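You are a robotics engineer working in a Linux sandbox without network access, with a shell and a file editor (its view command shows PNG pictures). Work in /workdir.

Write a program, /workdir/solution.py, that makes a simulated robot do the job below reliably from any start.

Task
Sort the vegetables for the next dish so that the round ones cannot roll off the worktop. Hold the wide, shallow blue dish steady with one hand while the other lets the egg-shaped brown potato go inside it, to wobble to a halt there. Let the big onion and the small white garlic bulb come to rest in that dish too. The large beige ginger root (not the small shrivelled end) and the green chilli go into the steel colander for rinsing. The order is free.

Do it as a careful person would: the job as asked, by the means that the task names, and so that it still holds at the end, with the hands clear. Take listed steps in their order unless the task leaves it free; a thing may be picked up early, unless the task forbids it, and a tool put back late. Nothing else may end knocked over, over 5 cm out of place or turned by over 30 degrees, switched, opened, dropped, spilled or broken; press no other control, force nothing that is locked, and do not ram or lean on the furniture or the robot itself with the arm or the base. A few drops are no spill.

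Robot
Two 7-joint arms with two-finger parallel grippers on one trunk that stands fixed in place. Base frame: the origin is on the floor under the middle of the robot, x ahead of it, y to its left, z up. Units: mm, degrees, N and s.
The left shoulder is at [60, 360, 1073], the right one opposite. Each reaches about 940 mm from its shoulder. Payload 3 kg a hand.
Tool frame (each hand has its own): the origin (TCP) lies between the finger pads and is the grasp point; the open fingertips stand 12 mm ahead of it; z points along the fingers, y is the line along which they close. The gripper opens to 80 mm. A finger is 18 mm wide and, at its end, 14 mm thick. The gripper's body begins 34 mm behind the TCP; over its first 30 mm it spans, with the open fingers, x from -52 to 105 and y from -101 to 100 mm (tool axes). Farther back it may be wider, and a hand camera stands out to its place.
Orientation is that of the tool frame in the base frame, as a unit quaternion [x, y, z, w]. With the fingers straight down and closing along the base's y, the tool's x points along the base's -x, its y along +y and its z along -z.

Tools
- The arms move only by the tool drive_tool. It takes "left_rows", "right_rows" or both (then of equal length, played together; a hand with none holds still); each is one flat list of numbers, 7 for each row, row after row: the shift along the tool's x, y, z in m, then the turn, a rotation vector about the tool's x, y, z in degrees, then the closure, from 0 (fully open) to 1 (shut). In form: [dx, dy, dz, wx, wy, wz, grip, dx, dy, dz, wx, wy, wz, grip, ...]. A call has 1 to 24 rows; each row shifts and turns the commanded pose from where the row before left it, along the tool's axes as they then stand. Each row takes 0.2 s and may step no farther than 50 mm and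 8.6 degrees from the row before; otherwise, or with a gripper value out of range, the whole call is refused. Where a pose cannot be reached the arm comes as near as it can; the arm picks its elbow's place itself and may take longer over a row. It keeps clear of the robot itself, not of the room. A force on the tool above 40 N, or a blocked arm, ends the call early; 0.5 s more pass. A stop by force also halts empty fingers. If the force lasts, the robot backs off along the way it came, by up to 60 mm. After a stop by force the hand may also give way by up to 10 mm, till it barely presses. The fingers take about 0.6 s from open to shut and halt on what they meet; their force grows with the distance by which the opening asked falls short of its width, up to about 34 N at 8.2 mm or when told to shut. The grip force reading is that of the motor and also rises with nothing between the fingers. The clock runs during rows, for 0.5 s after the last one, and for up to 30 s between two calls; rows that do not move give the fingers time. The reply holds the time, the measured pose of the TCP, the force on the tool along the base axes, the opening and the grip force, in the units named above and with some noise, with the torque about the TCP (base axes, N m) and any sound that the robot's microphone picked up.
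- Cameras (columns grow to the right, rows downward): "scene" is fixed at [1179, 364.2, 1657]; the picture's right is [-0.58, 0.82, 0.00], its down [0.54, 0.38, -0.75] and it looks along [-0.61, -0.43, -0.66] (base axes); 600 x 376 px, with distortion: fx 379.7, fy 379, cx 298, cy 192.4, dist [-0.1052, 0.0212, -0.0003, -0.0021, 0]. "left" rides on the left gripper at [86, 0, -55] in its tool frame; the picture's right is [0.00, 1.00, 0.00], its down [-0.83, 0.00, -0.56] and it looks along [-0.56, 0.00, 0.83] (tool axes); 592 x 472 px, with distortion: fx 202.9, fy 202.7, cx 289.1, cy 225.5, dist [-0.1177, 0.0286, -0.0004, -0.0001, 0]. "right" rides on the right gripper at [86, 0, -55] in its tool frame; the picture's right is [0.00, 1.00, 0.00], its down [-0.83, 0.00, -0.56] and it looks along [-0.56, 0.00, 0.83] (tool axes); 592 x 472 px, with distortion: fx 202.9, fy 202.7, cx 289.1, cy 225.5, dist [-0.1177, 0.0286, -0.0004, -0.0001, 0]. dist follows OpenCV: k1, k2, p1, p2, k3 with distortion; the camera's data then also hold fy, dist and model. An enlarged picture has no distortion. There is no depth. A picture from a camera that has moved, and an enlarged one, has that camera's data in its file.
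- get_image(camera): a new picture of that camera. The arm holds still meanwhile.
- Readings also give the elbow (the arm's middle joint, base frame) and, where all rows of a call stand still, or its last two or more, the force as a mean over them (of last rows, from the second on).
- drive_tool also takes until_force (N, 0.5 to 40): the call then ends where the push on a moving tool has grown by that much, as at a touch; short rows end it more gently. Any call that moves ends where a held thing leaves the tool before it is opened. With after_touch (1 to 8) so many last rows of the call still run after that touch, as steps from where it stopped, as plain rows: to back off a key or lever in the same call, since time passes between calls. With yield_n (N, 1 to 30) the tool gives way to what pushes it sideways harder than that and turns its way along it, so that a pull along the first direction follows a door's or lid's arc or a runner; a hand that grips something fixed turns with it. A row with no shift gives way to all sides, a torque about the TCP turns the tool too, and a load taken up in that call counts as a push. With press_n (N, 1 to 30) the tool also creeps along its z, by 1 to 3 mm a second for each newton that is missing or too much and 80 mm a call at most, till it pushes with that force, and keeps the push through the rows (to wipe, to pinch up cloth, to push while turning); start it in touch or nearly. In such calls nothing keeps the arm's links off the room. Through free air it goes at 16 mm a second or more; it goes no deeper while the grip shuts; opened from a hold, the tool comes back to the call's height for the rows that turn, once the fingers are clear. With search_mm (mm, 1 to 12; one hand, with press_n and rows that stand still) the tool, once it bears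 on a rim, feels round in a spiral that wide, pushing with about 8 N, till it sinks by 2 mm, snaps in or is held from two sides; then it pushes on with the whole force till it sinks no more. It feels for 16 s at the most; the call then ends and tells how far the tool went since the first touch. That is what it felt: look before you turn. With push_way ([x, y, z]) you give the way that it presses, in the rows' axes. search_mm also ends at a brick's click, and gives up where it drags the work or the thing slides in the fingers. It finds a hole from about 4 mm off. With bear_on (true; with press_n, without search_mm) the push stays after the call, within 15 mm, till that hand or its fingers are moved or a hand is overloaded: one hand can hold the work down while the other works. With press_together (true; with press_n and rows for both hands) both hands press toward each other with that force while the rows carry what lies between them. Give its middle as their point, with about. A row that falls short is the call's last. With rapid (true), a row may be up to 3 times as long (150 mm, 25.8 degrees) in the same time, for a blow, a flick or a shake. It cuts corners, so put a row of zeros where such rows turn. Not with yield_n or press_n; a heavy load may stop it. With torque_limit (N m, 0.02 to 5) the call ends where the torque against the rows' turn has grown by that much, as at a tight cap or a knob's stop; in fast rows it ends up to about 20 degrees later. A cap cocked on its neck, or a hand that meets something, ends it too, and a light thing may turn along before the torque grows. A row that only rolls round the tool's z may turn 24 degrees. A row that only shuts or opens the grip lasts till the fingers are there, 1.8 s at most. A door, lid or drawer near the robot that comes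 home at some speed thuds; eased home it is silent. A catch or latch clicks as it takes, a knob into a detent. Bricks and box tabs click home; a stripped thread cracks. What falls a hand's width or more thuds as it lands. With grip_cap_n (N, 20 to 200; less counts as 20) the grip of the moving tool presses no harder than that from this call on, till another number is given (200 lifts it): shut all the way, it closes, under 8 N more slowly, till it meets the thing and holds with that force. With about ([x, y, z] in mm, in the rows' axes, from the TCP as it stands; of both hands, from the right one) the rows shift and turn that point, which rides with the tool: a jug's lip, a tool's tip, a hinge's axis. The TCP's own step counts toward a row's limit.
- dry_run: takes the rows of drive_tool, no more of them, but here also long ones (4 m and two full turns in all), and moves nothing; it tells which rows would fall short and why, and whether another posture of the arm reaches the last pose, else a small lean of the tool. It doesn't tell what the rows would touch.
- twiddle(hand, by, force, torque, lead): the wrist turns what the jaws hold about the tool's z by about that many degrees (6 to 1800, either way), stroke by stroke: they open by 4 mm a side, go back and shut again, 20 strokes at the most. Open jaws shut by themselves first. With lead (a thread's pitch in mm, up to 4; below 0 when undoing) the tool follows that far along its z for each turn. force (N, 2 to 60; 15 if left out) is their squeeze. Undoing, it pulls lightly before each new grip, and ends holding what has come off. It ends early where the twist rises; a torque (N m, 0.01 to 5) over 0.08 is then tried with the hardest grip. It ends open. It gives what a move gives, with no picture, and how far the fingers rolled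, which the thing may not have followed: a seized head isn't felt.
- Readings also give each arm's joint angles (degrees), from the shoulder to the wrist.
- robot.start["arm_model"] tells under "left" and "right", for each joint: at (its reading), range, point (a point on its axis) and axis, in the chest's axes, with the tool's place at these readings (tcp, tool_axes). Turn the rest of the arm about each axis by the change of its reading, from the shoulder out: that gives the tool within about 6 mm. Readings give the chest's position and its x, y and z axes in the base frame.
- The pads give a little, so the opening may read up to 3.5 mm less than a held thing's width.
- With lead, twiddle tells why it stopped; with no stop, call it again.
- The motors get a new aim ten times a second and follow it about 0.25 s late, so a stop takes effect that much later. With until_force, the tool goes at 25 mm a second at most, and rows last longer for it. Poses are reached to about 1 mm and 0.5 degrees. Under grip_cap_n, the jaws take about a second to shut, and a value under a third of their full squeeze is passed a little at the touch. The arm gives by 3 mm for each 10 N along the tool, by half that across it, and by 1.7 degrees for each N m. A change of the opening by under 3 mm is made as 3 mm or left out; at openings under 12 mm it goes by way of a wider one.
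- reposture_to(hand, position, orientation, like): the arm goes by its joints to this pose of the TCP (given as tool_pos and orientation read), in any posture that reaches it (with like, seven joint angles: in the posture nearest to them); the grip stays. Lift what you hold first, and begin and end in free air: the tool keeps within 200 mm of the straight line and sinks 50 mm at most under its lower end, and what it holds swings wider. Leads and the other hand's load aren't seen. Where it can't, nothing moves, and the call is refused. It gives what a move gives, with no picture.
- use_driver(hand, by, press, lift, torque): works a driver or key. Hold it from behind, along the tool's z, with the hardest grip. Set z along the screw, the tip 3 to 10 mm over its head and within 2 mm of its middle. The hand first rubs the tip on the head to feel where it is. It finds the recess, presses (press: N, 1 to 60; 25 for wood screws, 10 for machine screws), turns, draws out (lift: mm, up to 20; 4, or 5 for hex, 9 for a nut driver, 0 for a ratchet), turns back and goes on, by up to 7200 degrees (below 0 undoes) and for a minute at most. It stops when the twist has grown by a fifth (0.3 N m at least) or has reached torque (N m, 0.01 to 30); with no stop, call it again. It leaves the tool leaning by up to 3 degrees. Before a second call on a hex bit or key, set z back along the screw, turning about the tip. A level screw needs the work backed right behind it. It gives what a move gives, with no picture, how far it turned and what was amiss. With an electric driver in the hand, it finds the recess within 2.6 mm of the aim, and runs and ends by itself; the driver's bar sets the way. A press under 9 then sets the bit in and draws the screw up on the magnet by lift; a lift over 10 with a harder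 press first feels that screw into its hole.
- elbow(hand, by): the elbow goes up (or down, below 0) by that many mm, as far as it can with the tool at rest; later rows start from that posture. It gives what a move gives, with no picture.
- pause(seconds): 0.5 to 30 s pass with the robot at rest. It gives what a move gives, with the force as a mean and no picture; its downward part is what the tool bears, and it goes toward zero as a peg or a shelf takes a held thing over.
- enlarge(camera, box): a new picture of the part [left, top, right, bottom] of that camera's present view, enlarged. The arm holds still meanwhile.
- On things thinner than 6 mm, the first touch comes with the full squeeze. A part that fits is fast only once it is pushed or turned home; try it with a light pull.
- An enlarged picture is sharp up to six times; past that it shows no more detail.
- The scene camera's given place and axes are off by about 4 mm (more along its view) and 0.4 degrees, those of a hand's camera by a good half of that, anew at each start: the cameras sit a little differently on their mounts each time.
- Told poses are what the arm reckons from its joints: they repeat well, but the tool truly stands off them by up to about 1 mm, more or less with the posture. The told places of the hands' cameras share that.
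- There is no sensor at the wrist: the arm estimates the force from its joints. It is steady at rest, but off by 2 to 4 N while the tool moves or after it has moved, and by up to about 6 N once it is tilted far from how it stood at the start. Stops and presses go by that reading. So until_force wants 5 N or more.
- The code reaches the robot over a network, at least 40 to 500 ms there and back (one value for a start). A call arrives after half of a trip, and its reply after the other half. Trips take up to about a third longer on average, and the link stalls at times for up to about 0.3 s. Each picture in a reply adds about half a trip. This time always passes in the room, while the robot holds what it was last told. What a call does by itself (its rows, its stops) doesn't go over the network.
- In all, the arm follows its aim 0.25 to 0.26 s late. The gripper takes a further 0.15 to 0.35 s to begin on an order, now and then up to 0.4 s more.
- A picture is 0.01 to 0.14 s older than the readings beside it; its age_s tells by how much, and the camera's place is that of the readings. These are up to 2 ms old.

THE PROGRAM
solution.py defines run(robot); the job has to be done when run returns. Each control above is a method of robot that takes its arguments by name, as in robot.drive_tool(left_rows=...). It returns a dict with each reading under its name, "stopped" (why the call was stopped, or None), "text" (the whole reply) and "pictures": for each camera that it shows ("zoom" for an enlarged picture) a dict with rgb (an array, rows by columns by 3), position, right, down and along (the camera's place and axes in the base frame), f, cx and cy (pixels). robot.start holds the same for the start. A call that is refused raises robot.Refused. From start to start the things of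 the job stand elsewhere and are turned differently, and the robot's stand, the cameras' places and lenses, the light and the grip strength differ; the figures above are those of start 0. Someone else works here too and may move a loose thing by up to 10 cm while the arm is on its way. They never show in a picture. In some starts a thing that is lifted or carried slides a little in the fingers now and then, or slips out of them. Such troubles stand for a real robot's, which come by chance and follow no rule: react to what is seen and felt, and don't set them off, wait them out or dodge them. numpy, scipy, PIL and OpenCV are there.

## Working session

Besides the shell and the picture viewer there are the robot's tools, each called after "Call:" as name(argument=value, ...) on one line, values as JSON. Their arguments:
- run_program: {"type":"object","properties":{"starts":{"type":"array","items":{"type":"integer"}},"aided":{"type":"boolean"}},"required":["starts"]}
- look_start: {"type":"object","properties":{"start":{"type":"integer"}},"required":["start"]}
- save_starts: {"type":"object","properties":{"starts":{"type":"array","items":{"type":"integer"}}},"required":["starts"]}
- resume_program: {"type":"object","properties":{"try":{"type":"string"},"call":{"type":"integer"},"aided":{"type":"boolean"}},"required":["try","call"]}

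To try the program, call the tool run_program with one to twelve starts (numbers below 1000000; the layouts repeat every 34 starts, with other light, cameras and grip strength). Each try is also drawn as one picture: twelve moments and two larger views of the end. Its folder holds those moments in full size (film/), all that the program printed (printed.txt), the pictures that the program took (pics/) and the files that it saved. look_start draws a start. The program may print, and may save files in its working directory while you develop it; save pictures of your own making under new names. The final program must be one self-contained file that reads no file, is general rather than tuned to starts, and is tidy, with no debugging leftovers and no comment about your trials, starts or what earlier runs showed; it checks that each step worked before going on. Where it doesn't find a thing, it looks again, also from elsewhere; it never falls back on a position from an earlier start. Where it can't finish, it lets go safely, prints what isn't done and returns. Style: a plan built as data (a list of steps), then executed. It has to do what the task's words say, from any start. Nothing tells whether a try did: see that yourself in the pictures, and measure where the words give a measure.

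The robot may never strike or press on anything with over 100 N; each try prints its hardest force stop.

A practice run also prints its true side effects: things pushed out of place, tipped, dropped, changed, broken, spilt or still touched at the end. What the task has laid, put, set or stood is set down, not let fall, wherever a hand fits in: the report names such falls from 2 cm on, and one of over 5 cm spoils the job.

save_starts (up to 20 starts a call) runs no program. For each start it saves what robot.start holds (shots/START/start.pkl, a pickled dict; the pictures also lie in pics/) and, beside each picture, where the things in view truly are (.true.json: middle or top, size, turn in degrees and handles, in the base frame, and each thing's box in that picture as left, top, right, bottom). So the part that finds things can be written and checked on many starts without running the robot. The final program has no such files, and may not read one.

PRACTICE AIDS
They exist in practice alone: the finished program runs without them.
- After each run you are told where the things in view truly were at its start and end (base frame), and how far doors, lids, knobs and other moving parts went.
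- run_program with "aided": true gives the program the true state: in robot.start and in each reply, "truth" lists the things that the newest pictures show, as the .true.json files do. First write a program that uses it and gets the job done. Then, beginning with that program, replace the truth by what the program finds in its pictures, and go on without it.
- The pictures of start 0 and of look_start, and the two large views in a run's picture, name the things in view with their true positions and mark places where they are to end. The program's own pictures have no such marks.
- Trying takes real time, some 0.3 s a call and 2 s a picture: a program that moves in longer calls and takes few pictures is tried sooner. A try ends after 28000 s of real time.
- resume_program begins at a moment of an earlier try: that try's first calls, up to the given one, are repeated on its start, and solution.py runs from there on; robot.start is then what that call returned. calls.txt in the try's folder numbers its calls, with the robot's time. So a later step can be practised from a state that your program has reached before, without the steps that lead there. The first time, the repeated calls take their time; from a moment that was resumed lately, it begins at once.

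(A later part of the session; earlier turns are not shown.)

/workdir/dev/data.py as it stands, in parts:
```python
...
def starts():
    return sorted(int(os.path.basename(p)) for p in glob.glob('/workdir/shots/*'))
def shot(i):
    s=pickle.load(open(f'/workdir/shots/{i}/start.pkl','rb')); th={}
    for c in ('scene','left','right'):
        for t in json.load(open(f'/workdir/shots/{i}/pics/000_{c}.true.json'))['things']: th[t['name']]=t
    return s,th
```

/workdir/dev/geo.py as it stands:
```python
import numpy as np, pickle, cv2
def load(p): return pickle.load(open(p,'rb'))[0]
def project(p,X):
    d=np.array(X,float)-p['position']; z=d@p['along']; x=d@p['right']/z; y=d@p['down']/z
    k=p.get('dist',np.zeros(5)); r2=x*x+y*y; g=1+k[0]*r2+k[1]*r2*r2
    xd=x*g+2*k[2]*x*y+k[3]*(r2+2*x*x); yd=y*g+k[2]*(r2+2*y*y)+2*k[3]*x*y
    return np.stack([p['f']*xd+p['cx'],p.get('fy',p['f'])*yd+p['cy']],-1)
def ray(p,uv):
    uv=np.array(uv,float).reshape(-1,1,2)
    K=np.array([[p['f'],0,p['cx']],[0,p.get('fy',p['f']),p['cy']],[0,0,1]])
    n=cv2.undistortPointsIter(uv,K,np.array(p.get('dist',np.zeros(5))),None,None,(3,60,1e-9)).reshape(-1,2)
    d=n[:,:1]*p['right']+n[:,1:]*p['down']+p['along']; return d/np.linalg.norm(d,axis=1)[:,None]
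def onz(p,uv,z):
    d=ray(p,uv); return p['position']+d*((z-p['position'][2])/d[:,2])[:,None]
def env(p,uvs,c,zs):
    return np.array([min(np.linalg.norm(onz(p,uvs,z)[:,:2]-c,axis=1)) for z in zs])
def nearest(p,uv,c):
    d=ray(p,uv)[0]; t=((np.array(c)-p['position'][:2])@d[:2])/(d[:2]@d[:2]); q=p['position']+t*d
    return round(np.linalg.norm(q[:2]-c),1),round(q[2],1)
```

Call:
run_program(starts=[37,51,85,104,119,105,69,117], aided=true)

```text
start 37: the program ran to its end; ended at 24 s after 18 calls; force stops 0; side effects: none; picture: runs/008_start37/film.png
truly, at the start (base frame, mm): potato middle [606.0, 363.0, 926.0], turned 150.0 degrees; serving dish middle [640.0, -50.0, 922.0], turned -90.0 degrees; onion middle [741.0, 265.0, 939.0], turned 176.0 degrees; garlic bulb middle [753.0, 132.0, 926.0], turned 81.0 degrees; ginger root middle [717.0, -231.0, 914.0], turned 149.0 degrees; colander middle [630.0, -480.0, 962.0], turned -90.0 degrees; chilli middle [619.0, -244.0, 911.0], turned -87.0 degrees
truly, at the end (base frame, mm): potato middle [606.0, 363.0, 926.0], turned 150.0 degrees; serving dish middle [640.0, -50.0, 922.0], turned -90.0 degrees; onion middle [741.0, 265.0, 939.0], turned 176.0 degrees; garlic bulb middle [753.0, 132.0, 926.0], turned 81.0 degrees; ginger root middle [717.0, -231.0, 914.0], turned 149.0 degrees; colander middle [630.0, -480.0, 962.0], turned -90.0 degrees; chilli middle [619.0, -244.0, 911.0], turned -87.0 degrees; whole chayote middle [890.0, 170.0, 952.0], turned -150.0 degrees; wooden board middle [930.0, 215.0, 911.0], turned -88.0 degrees; turner middle [940.0, -15.0, 910.0], turned 0.0 degrees; whole chayote middle [950.0, 290.0, 955.0], turned -65.0 degrees; left burner knob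 middle [827.0, -230.0, 917.0], turned to 0.0 degrees (shut 0.0, open 170.0); kitchen scale tare button middle [845.0, 443.0, 919.0], slid to -0.0 (shut 0.0, open 2.0); middle burner knob middle [827.0, -350.0, 917.0], turned to 0.0 degrees (shut 0.0, open 170.0); kitchen scale middle [930.0, 500.0, 909.0], turned -89.0 degrees
truly, parts that move: middle burner knob turns from 0 (shut) to 170 (open) degrees: 0 at the start, 0 to 0 on the way, 0 at the end; left burner knob turns from 0 (shut) to 170 (open) degrees: 0 at the start, 0 to 0 on the way, 0 at the end; kitchen scale tare button slides from 0 (shut) to 2 (open) mm: -0 at the start, -0 to -0 on the way, -0 at the end; right burner knob turns from 0 (shut) to 170 (open) degrees: 0 at the start, 0 to 0 on the way, 0 at the end

start 51: the program ran to its end; ended at 24 s after 18 calls; force stops 0; side effects: none; picture: runs/008_start51/film.png
truly, at the start (base frame, mm): potato middle [560.0, 154.0, 926.0], turned 165.0 degrees; serving dish middle [640.0, -50.0, 922.0], turned -90.0 degrees; onion middle [724.0, 202.0, 939.0], turned 176.0 degrees; garlic bulb middle [640.0, 344.0, 926.0], turned -179.0 degrees; ginger root middle [679.0, -258.0, 914.0], turned -74.0 degrees; colander middle [630.0, -480.0, 962.0], turned -90.0 degrees; chilli middle [560.0, -240.0, 911.0], turned -90.0 degrees; left burner knob middle [827.0, -230.0, 917.0], turned to 0.0 degrees (shut 0.0, open 170.0); middle burner knob middle [827.0, -350.0, 917.0], turned to 0.0 degrees (shut 0.0, open 170.0)
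truly, at the end (base frame, mm): potato middle [560.0, 154.0, 926.0], turned 165.0 degrees; serving dish middle [640.0, -50.0, 922.0], turned -90.0 degrees; onion middle [724.0, 202.0, 939.0], turned 176.0 degrees; garlic bulb middle [640.0, 344.0, 926.0], turned -179.0 degrees; ginger root middle [679.0, -258.0, 914.0], turned -74.0 degrees; colander middle [630.0, -480.0, 962.0], turned -90.0 degrees; chilli middle [560.0, -240.0, 911.0], turned -90.0 degrees; kitchen scale tare button middle [845.0, 444.0, 919.0], slid to -0.0 (shut 0.0, open 2.0); left burner knob middle [827.0, -230.0, 917.0], turned to 0.0 degrees (shut 0.0, open 170.0); whole chayote middle [890.0, 171.0, 952.0], turned -150.0 degrees; whole chayote middle [950.0, 290.0, 955.0], turned -65.0 degrees; wooden board middle [930.0, 215.0, 911.0], turned -88.0 degrees; kitchen scale middle [930.0, 500.0, 909.0], turned -89.0 degrees; middle burner knob middle [827.0, -350.0, 917.0], turned to 0.0 degrees (shut 0.0, open 170.0); turner middle [940.0, -15.0, 910.0], turned 0.0 degrees
truly, parts that move: left burner knob turns from 0 (shut) to 170 (open) degrees: 0 at the start, 0 to 0 on the way, 0 at the end; middle burner knob turns from 0 (shut) to 170 (open) degrees: 0 at the start, 0 to 0 on the way, 0 at the end; kitchen scale tare button slides from 0 (shut) to 2 (open) mm: -0 at the start, -0 to -0 on the way, -0 at the end; right burner knob turns from 0 (shut) to 170 (open) degrees: 0 at the start, 0 to 0 on the way, 0 at the end

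start 85: the program ran to its end; ended at 28 s after 18 calls; force stops 0; side effects: none; picture: runs/008_start85/film.png
truly, at the start (base frame, mm): potato middle [560.0, 154.0, 926.0], turned 165.0 degrees; serving dish middle [640.0, -50.0, 922.0], turned -90.0 degrees; onion middle [724.0, 202.0, 939.0], turned 176.0 degrees; garlic bulb middle [640.0, 344.0, 926.0], turned -179.0 degrees; ginger root middle [679.0, -258.0, 914.0], turned -74.0 degrees; colander middle [630.0, -480.0, 962.0], turned -90.0 degrees; chilli middle [560.0, -240.0, 911.0], turned -90.0 degrees
truly, at the end (base frame, mm): potato middle [560.0, 154.0, 926.0], turned 165.0 degrees; serving dish middle [640.0, -50.0, 922.0], turned -90.0 degrees; onion middle [724.0, 202.0, 939.0], turned 176.0 degrees; garlic bulb middle [640.0, 344.0, 926.0], turned -179.0 degrees; ginger root middle [679.0, -258.0, 914.0], turned -74.0 degrees; colander middle [630.0, -480.0, 962.0], turned -90.0 degrees; chilli middle [560.0, -240.0, 911.0], turned -90.0 degrees; kitchen scale tare button middle [845.0, 443.0, 919.0], slid to -0.0 (shut 0.0, open 2.0); left burner knob middle [827.0, -230.0, 917.0], turned to 0.0 degrees (shut 0.0, open 170.0); whole chayote middle [890.0, 170.0, 952.0], turned -150.0 degrees; whole chayote middle [950.0, 290.0, 955.0], turned -65.0 degrees; wooden board middle [930.0, 215.0, 911.0], turned -88.0 degrees; kitchen scale middle [930.0, 500.0, 909.0], turned -89.0 degrees; middle burner knob middle [827.0, -350.0, 917.0], turned to 0.0 degrees (shut 0.0, open 170.0); turner middle [940.0, -15.0, 910.0], turned 0.0 degrees
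truly, parts that move: middle burner knob turns from 0 (shut) to 170 (open) degrees: 0 at the start, 0 to 0 on the way, 0 at the end; left burner knob turns from 0 (shut) to 170 (open) degrees: 0 at the start, 0 to 0 on the way, 0 at the end; kitchen scale tare button slides from 0 (shut) to 2 (open) mm: -0 at the start, -0 to -0 on the way, -0 at the end; right burner knob turns from 0 (shut) to 170 (open) degrees: 0 at the start, 0 to 0 on the way, 0 at the end

start 104: the program ran to its end; ended at 27 s after 18 calls; force stops 0; side effects: none; picture: runs/008_start104/film.png
truly, at the start (base frame, mm): potato middle [604.0, 435.0, 926.0], turned 94.0 degrees; serving dish middle [690.0, 0.0, 922.0], turned -90.0 degrees; onion middle [773.0, 306.0, 939.0], turned 28.0 degrees; garlic bulb middle [589.0, 186.0, 926.0], turned 40.0 degrees; ginger root middle [740.0, -200.0, 914.0], turned -90.0 degrees; colander middle [680.0, -430.0, 962.0], turned -90.0 degrees; chilli middle [620.0, -220.0, 911.0], turned 146.0 degrees
truly, at the end (base frame, mm): potato middle [604.0, 435.0, 926.0], turned 94.0 degrees; serving dish middle [690.0, 0.0, 922.0], turned -90.0 degrees; onion middle [773.0, 306.0, 939.0], turned 28.0 degrees; garlic bulb middle [589.0, 186.0, 926.0], turned 40.0 degrees; ginger root middle [740.0, -200.0, 914.0], turned -90.0 degrees; colander middle [680.0, -430.0, 962.0], turned -90.0 degrees; chilli middle [620.0, -220.0, 911.0], turned 146.0 degrees; left burner knob middle [877.0, -180.0, 917.0], turned to 0.0 degrees (shut 0.0, open 170.0); whole chayote middle [940.0, 221.0, 952.0], turned -150.0 degrees; middle burner knob middle [877.0, -300.0, 917.0], turned to 0.0 degrees (shut 0.0, open 170.0); turner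 middle [990.0, 35.0, 910.0], turned 0.0 degrees; wooden board middle [980.0, 265.0, 911.0], turned -88.0 degrees; whole chayote middle [1000.0, 340.0, 955.0], turned -65.0 degrees; kitchen scale tare button middle [895.0, 494.0, 919.0], slid to -0.0 (shut 0.0, open 2.0)
truly, parts that move: middle burner knob turns from 0 (shut) to 170 (open) degrees: 0 at the start, 0 to 0 on the way, 0 at the end; left burner knob turns from 0 (shut) to 170 (open) degrees: 0 at the start, 0 to 0 on the way, 0 at the end; kitchen scale tare button slides from 0 (shut) to 2 (open) mm: -0 at the start, -0 to -0 on the way, -0 at the end; right burner knob turns from 0 (shut) to 170 (open) degrees: 0 at the start, 0 to 0 on the way, 0 at the end

start 119: the program ran to its end; ended at 36 s after 18 calls; force stops 0; side effects: none; picture: runs/008_start119/film.png
truly, at the start (base frame, mm): potato middle [560.0, 154.0, 926.0], turned 165.0 degrees; serving dish middle [640.0, -50.0, 922.0], turned -90.0 degrees; onion middle [724.0, 202.0, 939.0], turned 176.0 degrees; garlic bulb middle [640.0, 344.0, 926.0], turned -179.0 degrees; ginger root middle [679.0, -258.0, 914.0], turned -74.0 degrees; colander middle [630.0, -480.0, 962.0], turned -90.0 degrees; chilli middle [560.0, -240.0, 911.0], turned -90.0 degrees
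truly, at the end (base frame, mm): potato middle [560.0, 154.0, 926.0], turned 165.0 degrees; serving dish middle [640.0, -50.0, 922.0], turned -90.0 degrees; onion middle [724.0, 202.0, 939.0], turned 176.0 degrees; garlic bulb middle [640.0, 344.0, 926.0], turned -179.0 degrees; ginger root middle [679.0, -258.0, 914.0], turned -74.0 degrees; colander middle [663.0, -550.0, 962.0], turned -90.0 degrees; chilli middle [560.0, -240.0, 911.0], turned -90.0 degrees; kitchen scale tare button middle [845.0, 444.0, 919.0], slid to -0.0 (shut 0.0, open 2.0); left burner knob middle [827.0, -230.0, 917.0], turned to 0.0 degrees (shut 0.0, open 170.0); whole chayote middle [890.0, 171.0, 952.0], turned -150.0 degrees; whole chayote middle [950.0, 290.0, 955.0], turned -65.0 degrees; wooden board middle [930.0, 215.0, 911.0], turned -88.0 degrees; kitchen scale middle [930.0, 500.0, 909.0], turned -89.0 degrees; middle burner knob middle [827.0, -350.0, 917.0], turned to 0.0 degrees (shut 0.0, open 170.0); turner middle [940.0, -15.0, 910.0], turned 0.0 degrees
truly, parts that move: middle burner knob turns from 0 (shut) to 170 (open) degrees: 0 at the start, 0 to 0 on the way, 0 at the end; left burner knob turns from 0 (shut) to 170 (open) degrees: 0 at the start, 0 to 0 on the way, 0 at the end; kitchen scale tare button slides from 0 (shut) to 2 (open) mm: -0 at the start, -0 to -0 on the way, -0 at the end; right burner knob turns from 0 (shut) to 170 (open) degrees: 0 at the start, 0 to 0 on the way, 0 at the end

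start 105: the program ran to its end; ended at 28 s after 18 calls; force stops 0; side effects: none; picture: runs/008_start105/film.png
truly, at the start (base frame, mm): potato middle [606.0, 363.0, 926.0], turned 150.0 degrees; serving dish middle [640.0, -50.0, 922.0], turned -90.0 degrees; onion middle [741.0, 265.0, 939.0], turned 176.0 degrees; garlic bulb middle [753.0, 132.0, 926.0], turned 81.0 degrees; ginger root middle [717.0, -231.0, 914.0], turned 149.0 degrees; colander middle [630.0, -480.0, 962.0], turned -90.0 degrees; chilli middle [619.0, -244.0, 911.0], turned -87.0 degrees
truly, at the end (base frame, mm): potato middle [606.0, 363.0, 926.0], turned 150.0 degrees; serving dish middle [640.0, -50.0, 922.0], turned -90.0 degrees; onion middle [741.0, 265.0, 939.0], turned 176.0 degrees; garlic bulb middle [753.0, 132.0, 926.0], turned 81.0 degrees; ginger root middle [717.0, -231.0, 914.0], turned 149.0 degrees; colander middle [630.0, -480.0, 962.0], turned -90.0 degrees; chilli middle [619.0, -244.0, 911.0], turned -87.0 degrees; whole chayote middle [890.0, 171.0, 952.0], turned -150.0 degrees; wooden board middle [930.0, 215.0, 911.0], turned -88.0 degrees; turner middle [940.0, -15.0, 910.0], turned 0.0 degrees; whole chayote middle [950.0, 290.0, 955.0], turned -65.0 degrees; left burner knob middle [827.0, -230.0, 917.0], turned to 0.0 degrees (shut 0.0, open 170.0); kitchen scale tare button middle [845.0, 444.0, 919.0], slid to -0.0 (shut 0.0, open 2.0); middle burner knob middle [827.0, -350.0, 917.0], turned to 0.0 degrees (shut 0.0, open 170.0); kitchen scale middle [930.0, 500.0, 909.0], turned -89.0 degrees
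truly, parts that move: kitchen scale tare button slides from 0 (shut) to 2 (open) mm: -0 at the start, -0 to -0 on the way, -0 at the end; middle burner knob turns from 0 (shut) to 170 (open) degrees: 0 at the start, 0 to 0 on the way, 0 at the end; left burner knob turns from 0 (shut) to 170 (open) degrees: 0 at the start, 0 to 0 on the way, 0 at the end; right burner knob turns from 0 (shut) to 170 (open) degrees: 0 at the start, 0 to 0 on the way, 0 at the end

start 69: the program ran to its end; ended at 32 s after 18 calls; force stops 0; side effects: none; picture: runs/008_start69/film.png
truly, at the start (base frame, mm): potato middle [650.0, 357.0, 926.0], turned -48.0 degrees; serving dish middle [690.0, -100.0, 922.0], turned -90.0 degrees; onion middle [784.0, 378.0, 939.0], turned 95.0 degrees; garlic bulb middle [688.0, 150.0, 926.0], turned 132.0 degrees; ginger root middle [780.0, -328.0, 914.0], turned -173.0 degrees; colander middle [680.0, -530.0, 962.0], turned -90.0 degrees; chilli middle [649.0, -305.0, 911.0], turned -127.0 degrees
truly, at the end (base frame, mm): potato middle [650.0, 357.0, 926.0], turned -48.0 degrees; serving dish middle [690.0, -100.0, 922.0], turned -90.0 degrees; onion middle [784.0, 378.0, 939.0], turned 95.0 degrees; garlic bulb middle [688.0, 150.0, 926.0], turned 132.0 degrees; ginger root middle [780.0, -328.0, 914.0], turned -173.0 degrees; colander middle [680.0, -530.0, 962.0], turned -90.0 degrees; chilli middle [649.0, -305.0, 911.0], turned -127.0 degrees; whole chayote middle [940.0, 120.0, 952.0], turned -150.0 degrees; left burner knob middle [877.0, -280.0, 917.0], turned to 0.0 degrees (shut 0.0, open 170.0); wooden board middle [980.0, 165.0, 911.0], turned -88.0 degrees; whole chayote middle [1000.0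, 240.0, 955.0], turned -65.0 degrees; kitchen scale tare button middle [895.0, 393.0, 919.0], slid to -0.0 (shut 0.0, open 2.0); middle burner knob middle [877.0, -400.0, 917.0], turned to 0.0 degrees (shut 0.0, open 170.0); turner middle [990.0, -65.0, 910.0], turned 0.0 degrees; kitchen scale middle [980.0, 450.0, 909.0], turned -89.0 degrees
truly, parts that move: kitchen scale tare button slides from 0 (shut) to 2 (open) mm: -0 at the start, -0 to -0 on the way, -0 at the end; left burner knob turns from 0 (shut) to 170 (open) degrees: 0 at the start, 0 to 0 on the way, 0 at the end; middle burner knob turns from 0 (shut) to 170 (open) degrees: 0 at the start, 0 to 0 on the way, 0 at the end; right burner knob turns from 0 (shut) to 170 (open) degrees: 0 at the start, 0 to 0 on the way, 0 at the end

start 117: the program ran to its end; ended at 28 s after 18 calls; force stops 0; side effects: none; picture: runs/008_start117/film.png
truly, at the start (base frame, mm): potato middle [762.0, 372.0, 926.0], turned 87.0 degrees; serving dish middle [690.0, 0.0, 922.0], turned -90.0 degrees; onion middle [743.0, 498.0, 939.0], turned -16.0 degrees; garlic bulb middle [641.0, 260.0, 926.0], turned 174.0 degrees; ginger root middle [744.0, -189.0, 914.0], turned 57.0 degrees; colander middle [680.0, -430.0, 962.0], turned -90.0 degrees; chilli middle [599.0, -238.0, 911.0], turned 167.0 degrees
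truly, at the end (base frame, mm): potato middle [762.0, 372.0, 926.0], turned 87.0 degrees; serving dish middle [690.0, 0.0, 922.0], turned -90.0 degrees; onion middle [743.0, 498.0, 939.0], turned -16.0 degrees; garlic bulb middle [641.0, 260.0, 926.0], turned 174.0 degrees; ginger root middle [744.0, -189.0, 914.0], turned 57.0 degrees; colander middle [680.0, -430.0, 962.0], turned -90.0 degrees; chilli middle [599.0, -238.0, 911.0], turned 167.0 degrees; left burner knob middle [877.0, -180.0, 917.0], turned to 0.0 degrees (shut 0.0, open 170.0); whole chayote middle [940.0, 221.0, 952.0], turned -150.0 degrees; wooden board middle [980.0, 265.0, 911.0], turned -88.0 degrees; kitchen scale tare button middle [895.0, 494.0, 919.0], slid to -0.0 (shut 0.0, open 2.0); middle burner knob middle [877.0, -300.0, 917.0], turned to 0.0 degrees (shut 0.0, open 170.0); whole chayote middle [1000.0, 340.0, 955.0], turned -65.0 degrees; turner middle [990.0, 35.0, 910.0], turned 0.0 degrees
truly, parts that move: middle burner knob turns from 0 (shut) to 170 (open) degrees: 0 at the start, 0 to 0 on the way, 0 at the end; left burner knob turns from 0 (shut) to 170 (open) degrees: 0 at the start, 0 to 0 on the way, 0 at the end; kitchen scale tare button slides from 0 (shut) to 2 (open) mm: -0 at the start, -0 to -0 on the way, -0 at the end; right burner knob turns from 0 (shut) to 170 (open) degrees: 0 at the start, 0 to 0 on the way, 0 at the end
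```

```bash
cd /workdir; python3 - <<'EOF'
import sys; sys.path.insert(0,'/workdir/dev')
from geo import *
rows=[]
for s in (37,85,104,119):
    row=[]
    for n in ('left','right','gar','col'):
        p=load(f'runs/008_start{s}/d_{n}.pkl'); im=p['rgb'][:380]
        if n=='gar':
            l=np.log(cv2.GaussianBlur(im.astype(np.float32),(0,0),1)+8); w=l[...,0]-l[...,2]; w-=np.median(w[150:280,200:400])
            a=im[130:320,148:444]; b=np.clip(100+w*1000,0,255).astype(np.uint8)[130:320,148:444]
            im=np.vstack([a,np.dstack([b]*3)])
        if n=='col': im=im[:,96:496]
        row.append(im)
    rows.append(np.hstack(row))
cv2.imwrite('view/a.png',np.vstack(rows)[...,::-1])
EOF
```

```text
(no output)
```

View /workdir/view/a.png

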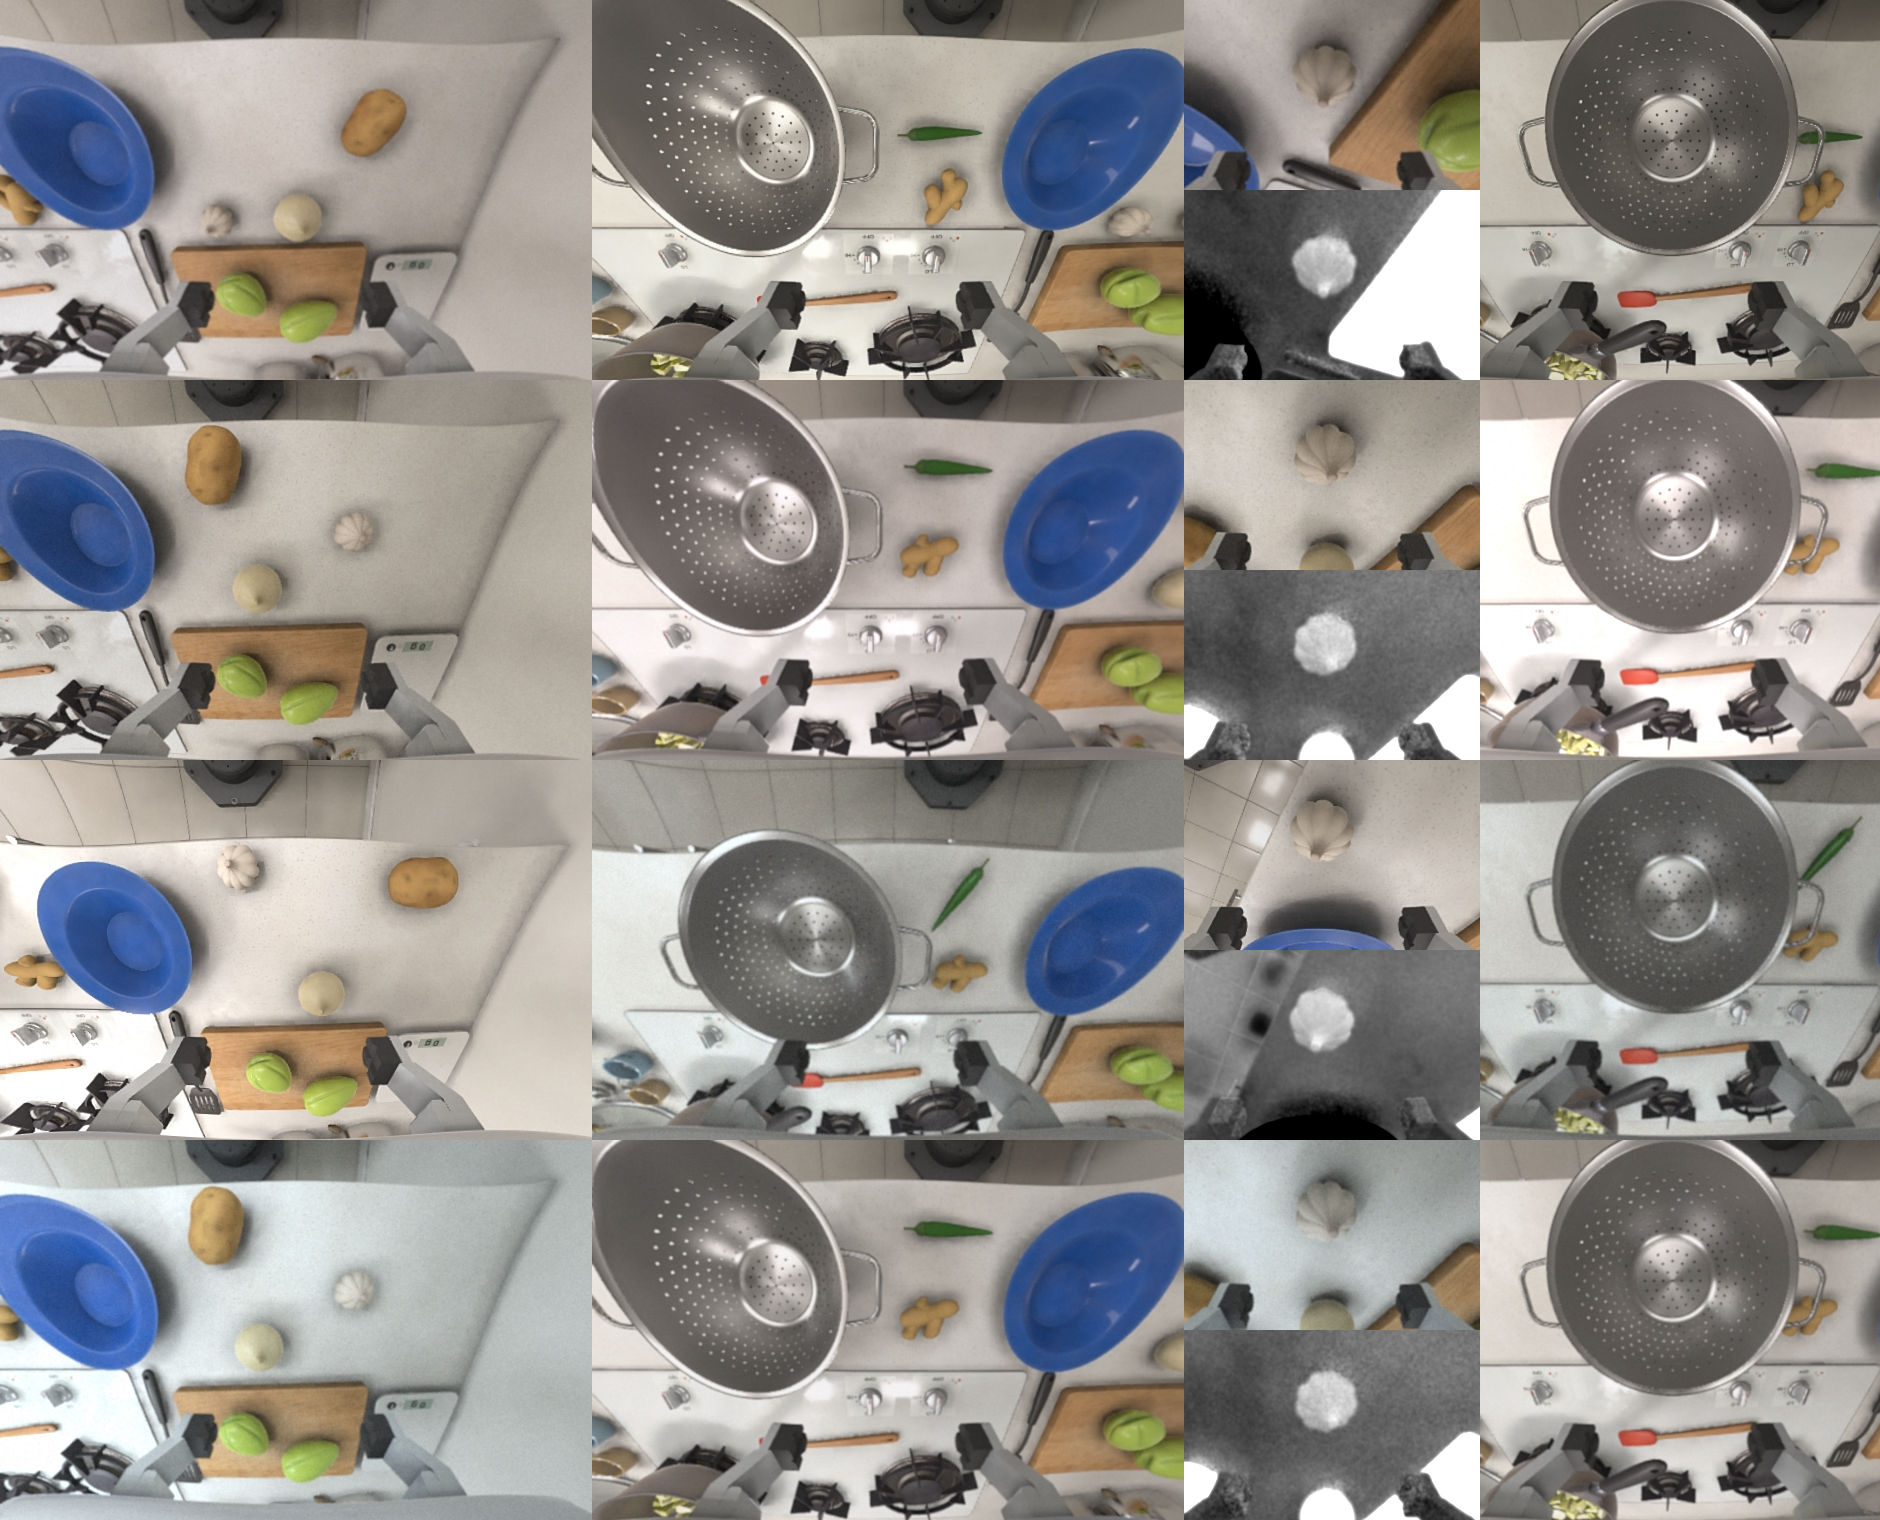

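```bash
cd /workdir; cat > dev/pads.py <<'EOF'
import sys,glob; sys.path.insert(0,'/workdir/dev')
from geo import *; from data import *
ims=[];
for i in starts():
    s,th=shot(i)
    for c in ('left','right'): ims.append(s['pictures'][c]['rgb'].astype(np.float32).mean(-1))
m=np.median(ims,0); sd=np.std([a/np.median(a[400:460,150:450]) for a in ims],0)
a=cv2.resize(np.vstack([m[260:400,90:490],sd[260:400,90:490]*500]),None,fx=3,fy=3,interpolation=cv2.INTER_CUBIC)
rows=[]
for s in (37,85,104,119,69,117):
    ps=[load(f'runs/008_start{s}/d_{n}.pkl') for n in ('left','pot','oni','gar','right','col','gin','chi','ser')]
    out=[]
    for p in ps:
        l=np.log(cv2.GaussianBlur(p['rgb'].astype(np.float32),(0,0),1.5)+8)[:280]; w=l[...,0]-l[...,2]; L=l.mean(-1); k=(L>np.percentile(L[abs(w)<.25],50))&(abs(w)<.25)
        out.append(f'{np.median(L[k]):.2f}/{np.median(w[k]):.3f}')
    print(s,*out)
    s0=shot(s)[0]['pictures']
    rows.append(np.hstack([np.maximum(s0[c]['rgb'],p['rgb']).mean(-1)[270:340,x:x+60] for c,p in (('left',ps[0]),('right',ps[4])) for x in (165,355)]))
b=cv2.resize(np.vstack(rows),None,fx=2,fy=2)
cv2.imwrite('view/a.png',np.hstack([a,b]))
EOF
python3 dev/pads.py
```

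```text
37 5.25/0.081 5.11/0.095 5.22/0.077 5.22/0.078 5.24/0.095 5.24/0.090 5.38/0.069 5.34/0.092 5.21/0.111
85 5.21/0.097 5.20/0.111 5.35/0.089 5.16/0.102 5.24/0.076 5.54/0.037 5.54/0.049 5.41/0.079 5.36/0.097
104 5.37/0.082 5.16/0.096 5.30/0.074 5.14/0.094 5.20/0.030 5.31/0.021 5.42/0.002 5.25/0.029 5.31/0.044
119 5.39/-0.029 5.24/-0.019 5.39/-0.033 5.21/-0.026 5.23/0.057 5.37/0.055 5.34/0.039 5.36/0.060 5.27/0.077
69 5.37/0.034 5.38/0.043 5.37/0.033 5.39/0.030 5.29/0.095 5.31/0.080 5.48/0.063 5.33/0.087 5.33/0.101
117 5.29/0.055 5.38/0.044 5.31/0.053 5.24/0.065 5.41/0.084 5.47/0.071 5.49/0.055 5.35/0.086 5.39/0.093[ WARN:0@2.655] global loadsave.cpp:1063 imwrite_ Unsupported depth image for selected encoder is fallbacked to CV_8U.
```

View /workdir/view/a.png

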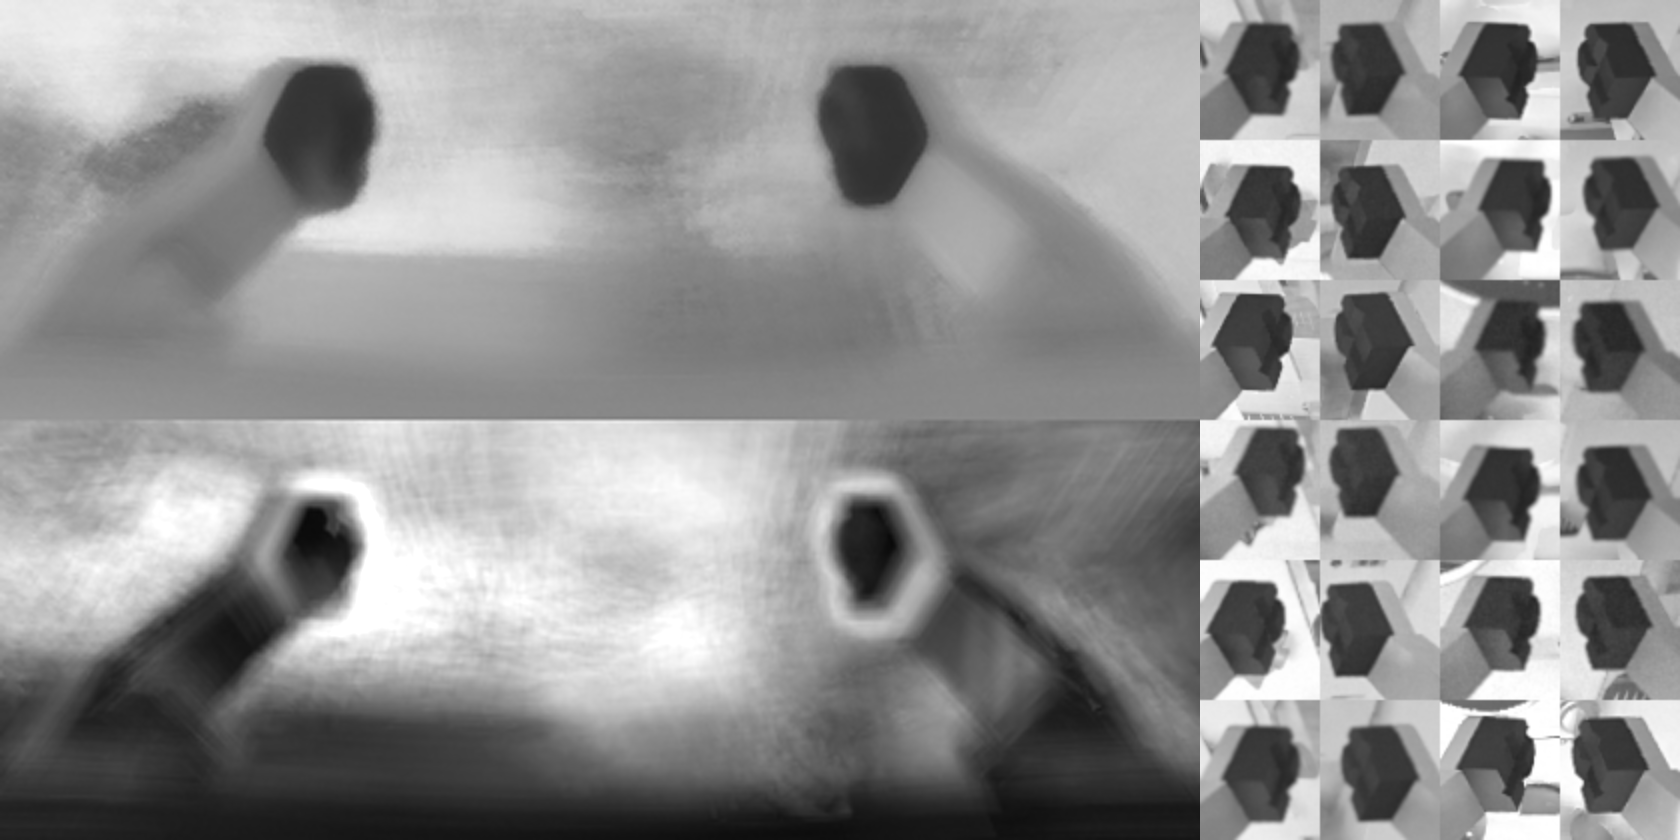

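```bash
cd /workdir; cat > dev/t_pad.py <<'EOF'
import sys,glob; sys.path.insert(0,'/workdir/dev')
from geo import *; from data import *
from scipy import ndimage, optimize
p0=dict(shot(0)[0]['pictures']['left']); p0.update(position=np.zeros(3),right=np.array([1.,0,0]),down=np.array([0,1.,0]),along=np.array([0,0,1.]))
uv=np.array([(833,63),(893,63),(929,135),(892,200)])/3+[90-.33+.7,260-.33]
d=ray(p0,uv); P=d/d[:,2:]*92; print(P.round(1))
def outline(P):
    pts=[];nrm=[]
    for a,b in zip(P[:-1],P[1:]):
        t=np.linspace(.2,.8,8)[:,None]; n=np.array([b[1]-a[1],a[0]-b[0],0]); n/=np.linalg.norm(n)
        pts.append(a+t*(b-a)); nrm.append(np.tile(n,(8,1)))
    pts=np.vstack(pts); nrm=np.vstack(nrm)
    return np.vstack([pts,pts*[-1,1,1]]),np.vstack([nrm,nrm*[-1,1,1]])
def cal(p,P):
    g=np.sqrt(cv2.GaussianBlur(p['rgb'].mean(-1),(0,0),.8)); pts,n=outline(P)
    def sc(o):
        o=np.atleast_2d(o)[:,None]
        f=lambda X: ndimage.map_coordinates(g,project(p0,X)[...,::-1].reshape(-1,2).T,order=1).reshape(X.shape[:-1])
        return -np.tanh((f(pts-o+.7*n)-f(pts-o-.7*n))/4).mean(1)
    G=np.mgrid[-6:6.1:.75,-6:6.1:.75,-6:6.1:1.5].reshape(3,-1).T; o=G[sc(G).argmin()]
    G=o+np.mgrid[-.8:.9:.2,-.8:.9:.2,-1.5:1.6:.3].reshape(3,-1).T; s=sc(G); return np.r_[G[s.argmin()],-s.min()]
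np.set_printoptions(precision=2,suppress=True,linewidth=200)
O=np.array([cal(shot(i)[0]['pictures'][c],P) for i in starts() for c in ('left','right')])
print(O.mean(0),O.std(0),O.min(0),O.max(0))
for s in (37,85,104,119):
    print(s,*[cal(load(f'runs/008_start{s}/d_{n}.pkl'),P) for n in ('left','pot','oni','gar')]); print(s,*[cal(load(f'runs/008_start{s}/d_{n}.pkl'),P) for n in ('right','col','gin','ser')])
# polar views of the colander's rim
rows=[]
for s in (37,85,104,119,69,117):
  for n in ('col','right'):
    p,r=pickle.load(open(f'runs/008_start{s}/d_{n}.pkl','rb')); o=cal(p,P)[:3]; p['position']=p['position']+o@np.array([p['right'],p['down'],p['along']])
    c=shot(s)[1]['colander']['centre']; rr,a=np.meshgrid(np.arange(100,155,.5),np.radians(np.arange(0,360,.5)),indexing='ij')
    u=project(p,np.stack([c[0]+rr*np.cos(a),c[1]+rr*np.sin(a),0*a+1022],-1)).astype(np.float32)
    im=cv2.remap(p['rgb'],u[...,0],u[...,1],cv2.INTER_LINEAR); im[20,::40]=im[36,::40]=(255,0,0); rows.append(im)
cv2.imwrite('view/a.png',np.hstack([np.vstack(rows[::2]),np.vstack(rows[1::2])])[...,::-1])
EOF
python3 dev/t_pad.py
```

```text
[[36.8 25.7 92. ]
 [46.6 26.  92. ]
 [53.1 37.9 92. ]
 [47.4 48.5 92. ]]
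[ 0.34 -0.    0.65  0.76] [1.51 1.32 2.79 0.06] [-3.75 -3.55 -7.2   0.5 ] [4.7  3.2  7.5  0.85]
37 [ 0.95 -0.75 -1.2   0.69] [ 1.15 -0.75 -1.2   0.69] [ 0.95 -0.75 -1.2   0.51] [ 0.95 -0.75 -1.2   0.6 ]
37 [0.35 0.35 2.4  0.76] [0.55 0.35 2.4  0.69] [0.4  0.35 2.4  0.61] [0.4  0.35 2.1  0.74]
85 [ 0.95 -1.1  -0.9   0.74] [ 0.95 -1.3  -0.9   0.57] [ 0.75 -0.75 -0.9   0.58] [ 0.95 -1.3  -1.2   0.65]
85 [-2.45  0.75 -1.2   0.71] [-2.45  0.55 -1.2   0.68] [-2.45  0.75 -0.9   0.6 ] [-2.45  0.75 -1.2   0.72]
104 [1.5  2.8  2.7  0.74] [1.5  2.8  3.   0.78] [1.5  2.8  2.7  0.63] [1.5  2.8  3.   0.72]
104 [ 0.   -0.75 -3.3   0.55] [ 0.   -0.75 -3.    0.61] [ 0.   -0.75 -3.3   0.55] [ 0.   -0.75 -3.3   0.66]
119 [ 0.35  2.45 -5.1   0.63] [ 0.55  2.45 -4.8   0.48] [ 0.4   2.45 -4.8   0.62] [ 0.35  2.45 -4.8   0.65]
119 [ 0.2  -1.1   0.6   0.71] [ 0.2  -1.15  0.6   0.64] [ 0.2  -1.15  0.6   0.61] [ 0.2  -1.1   0.6   0.71]
```

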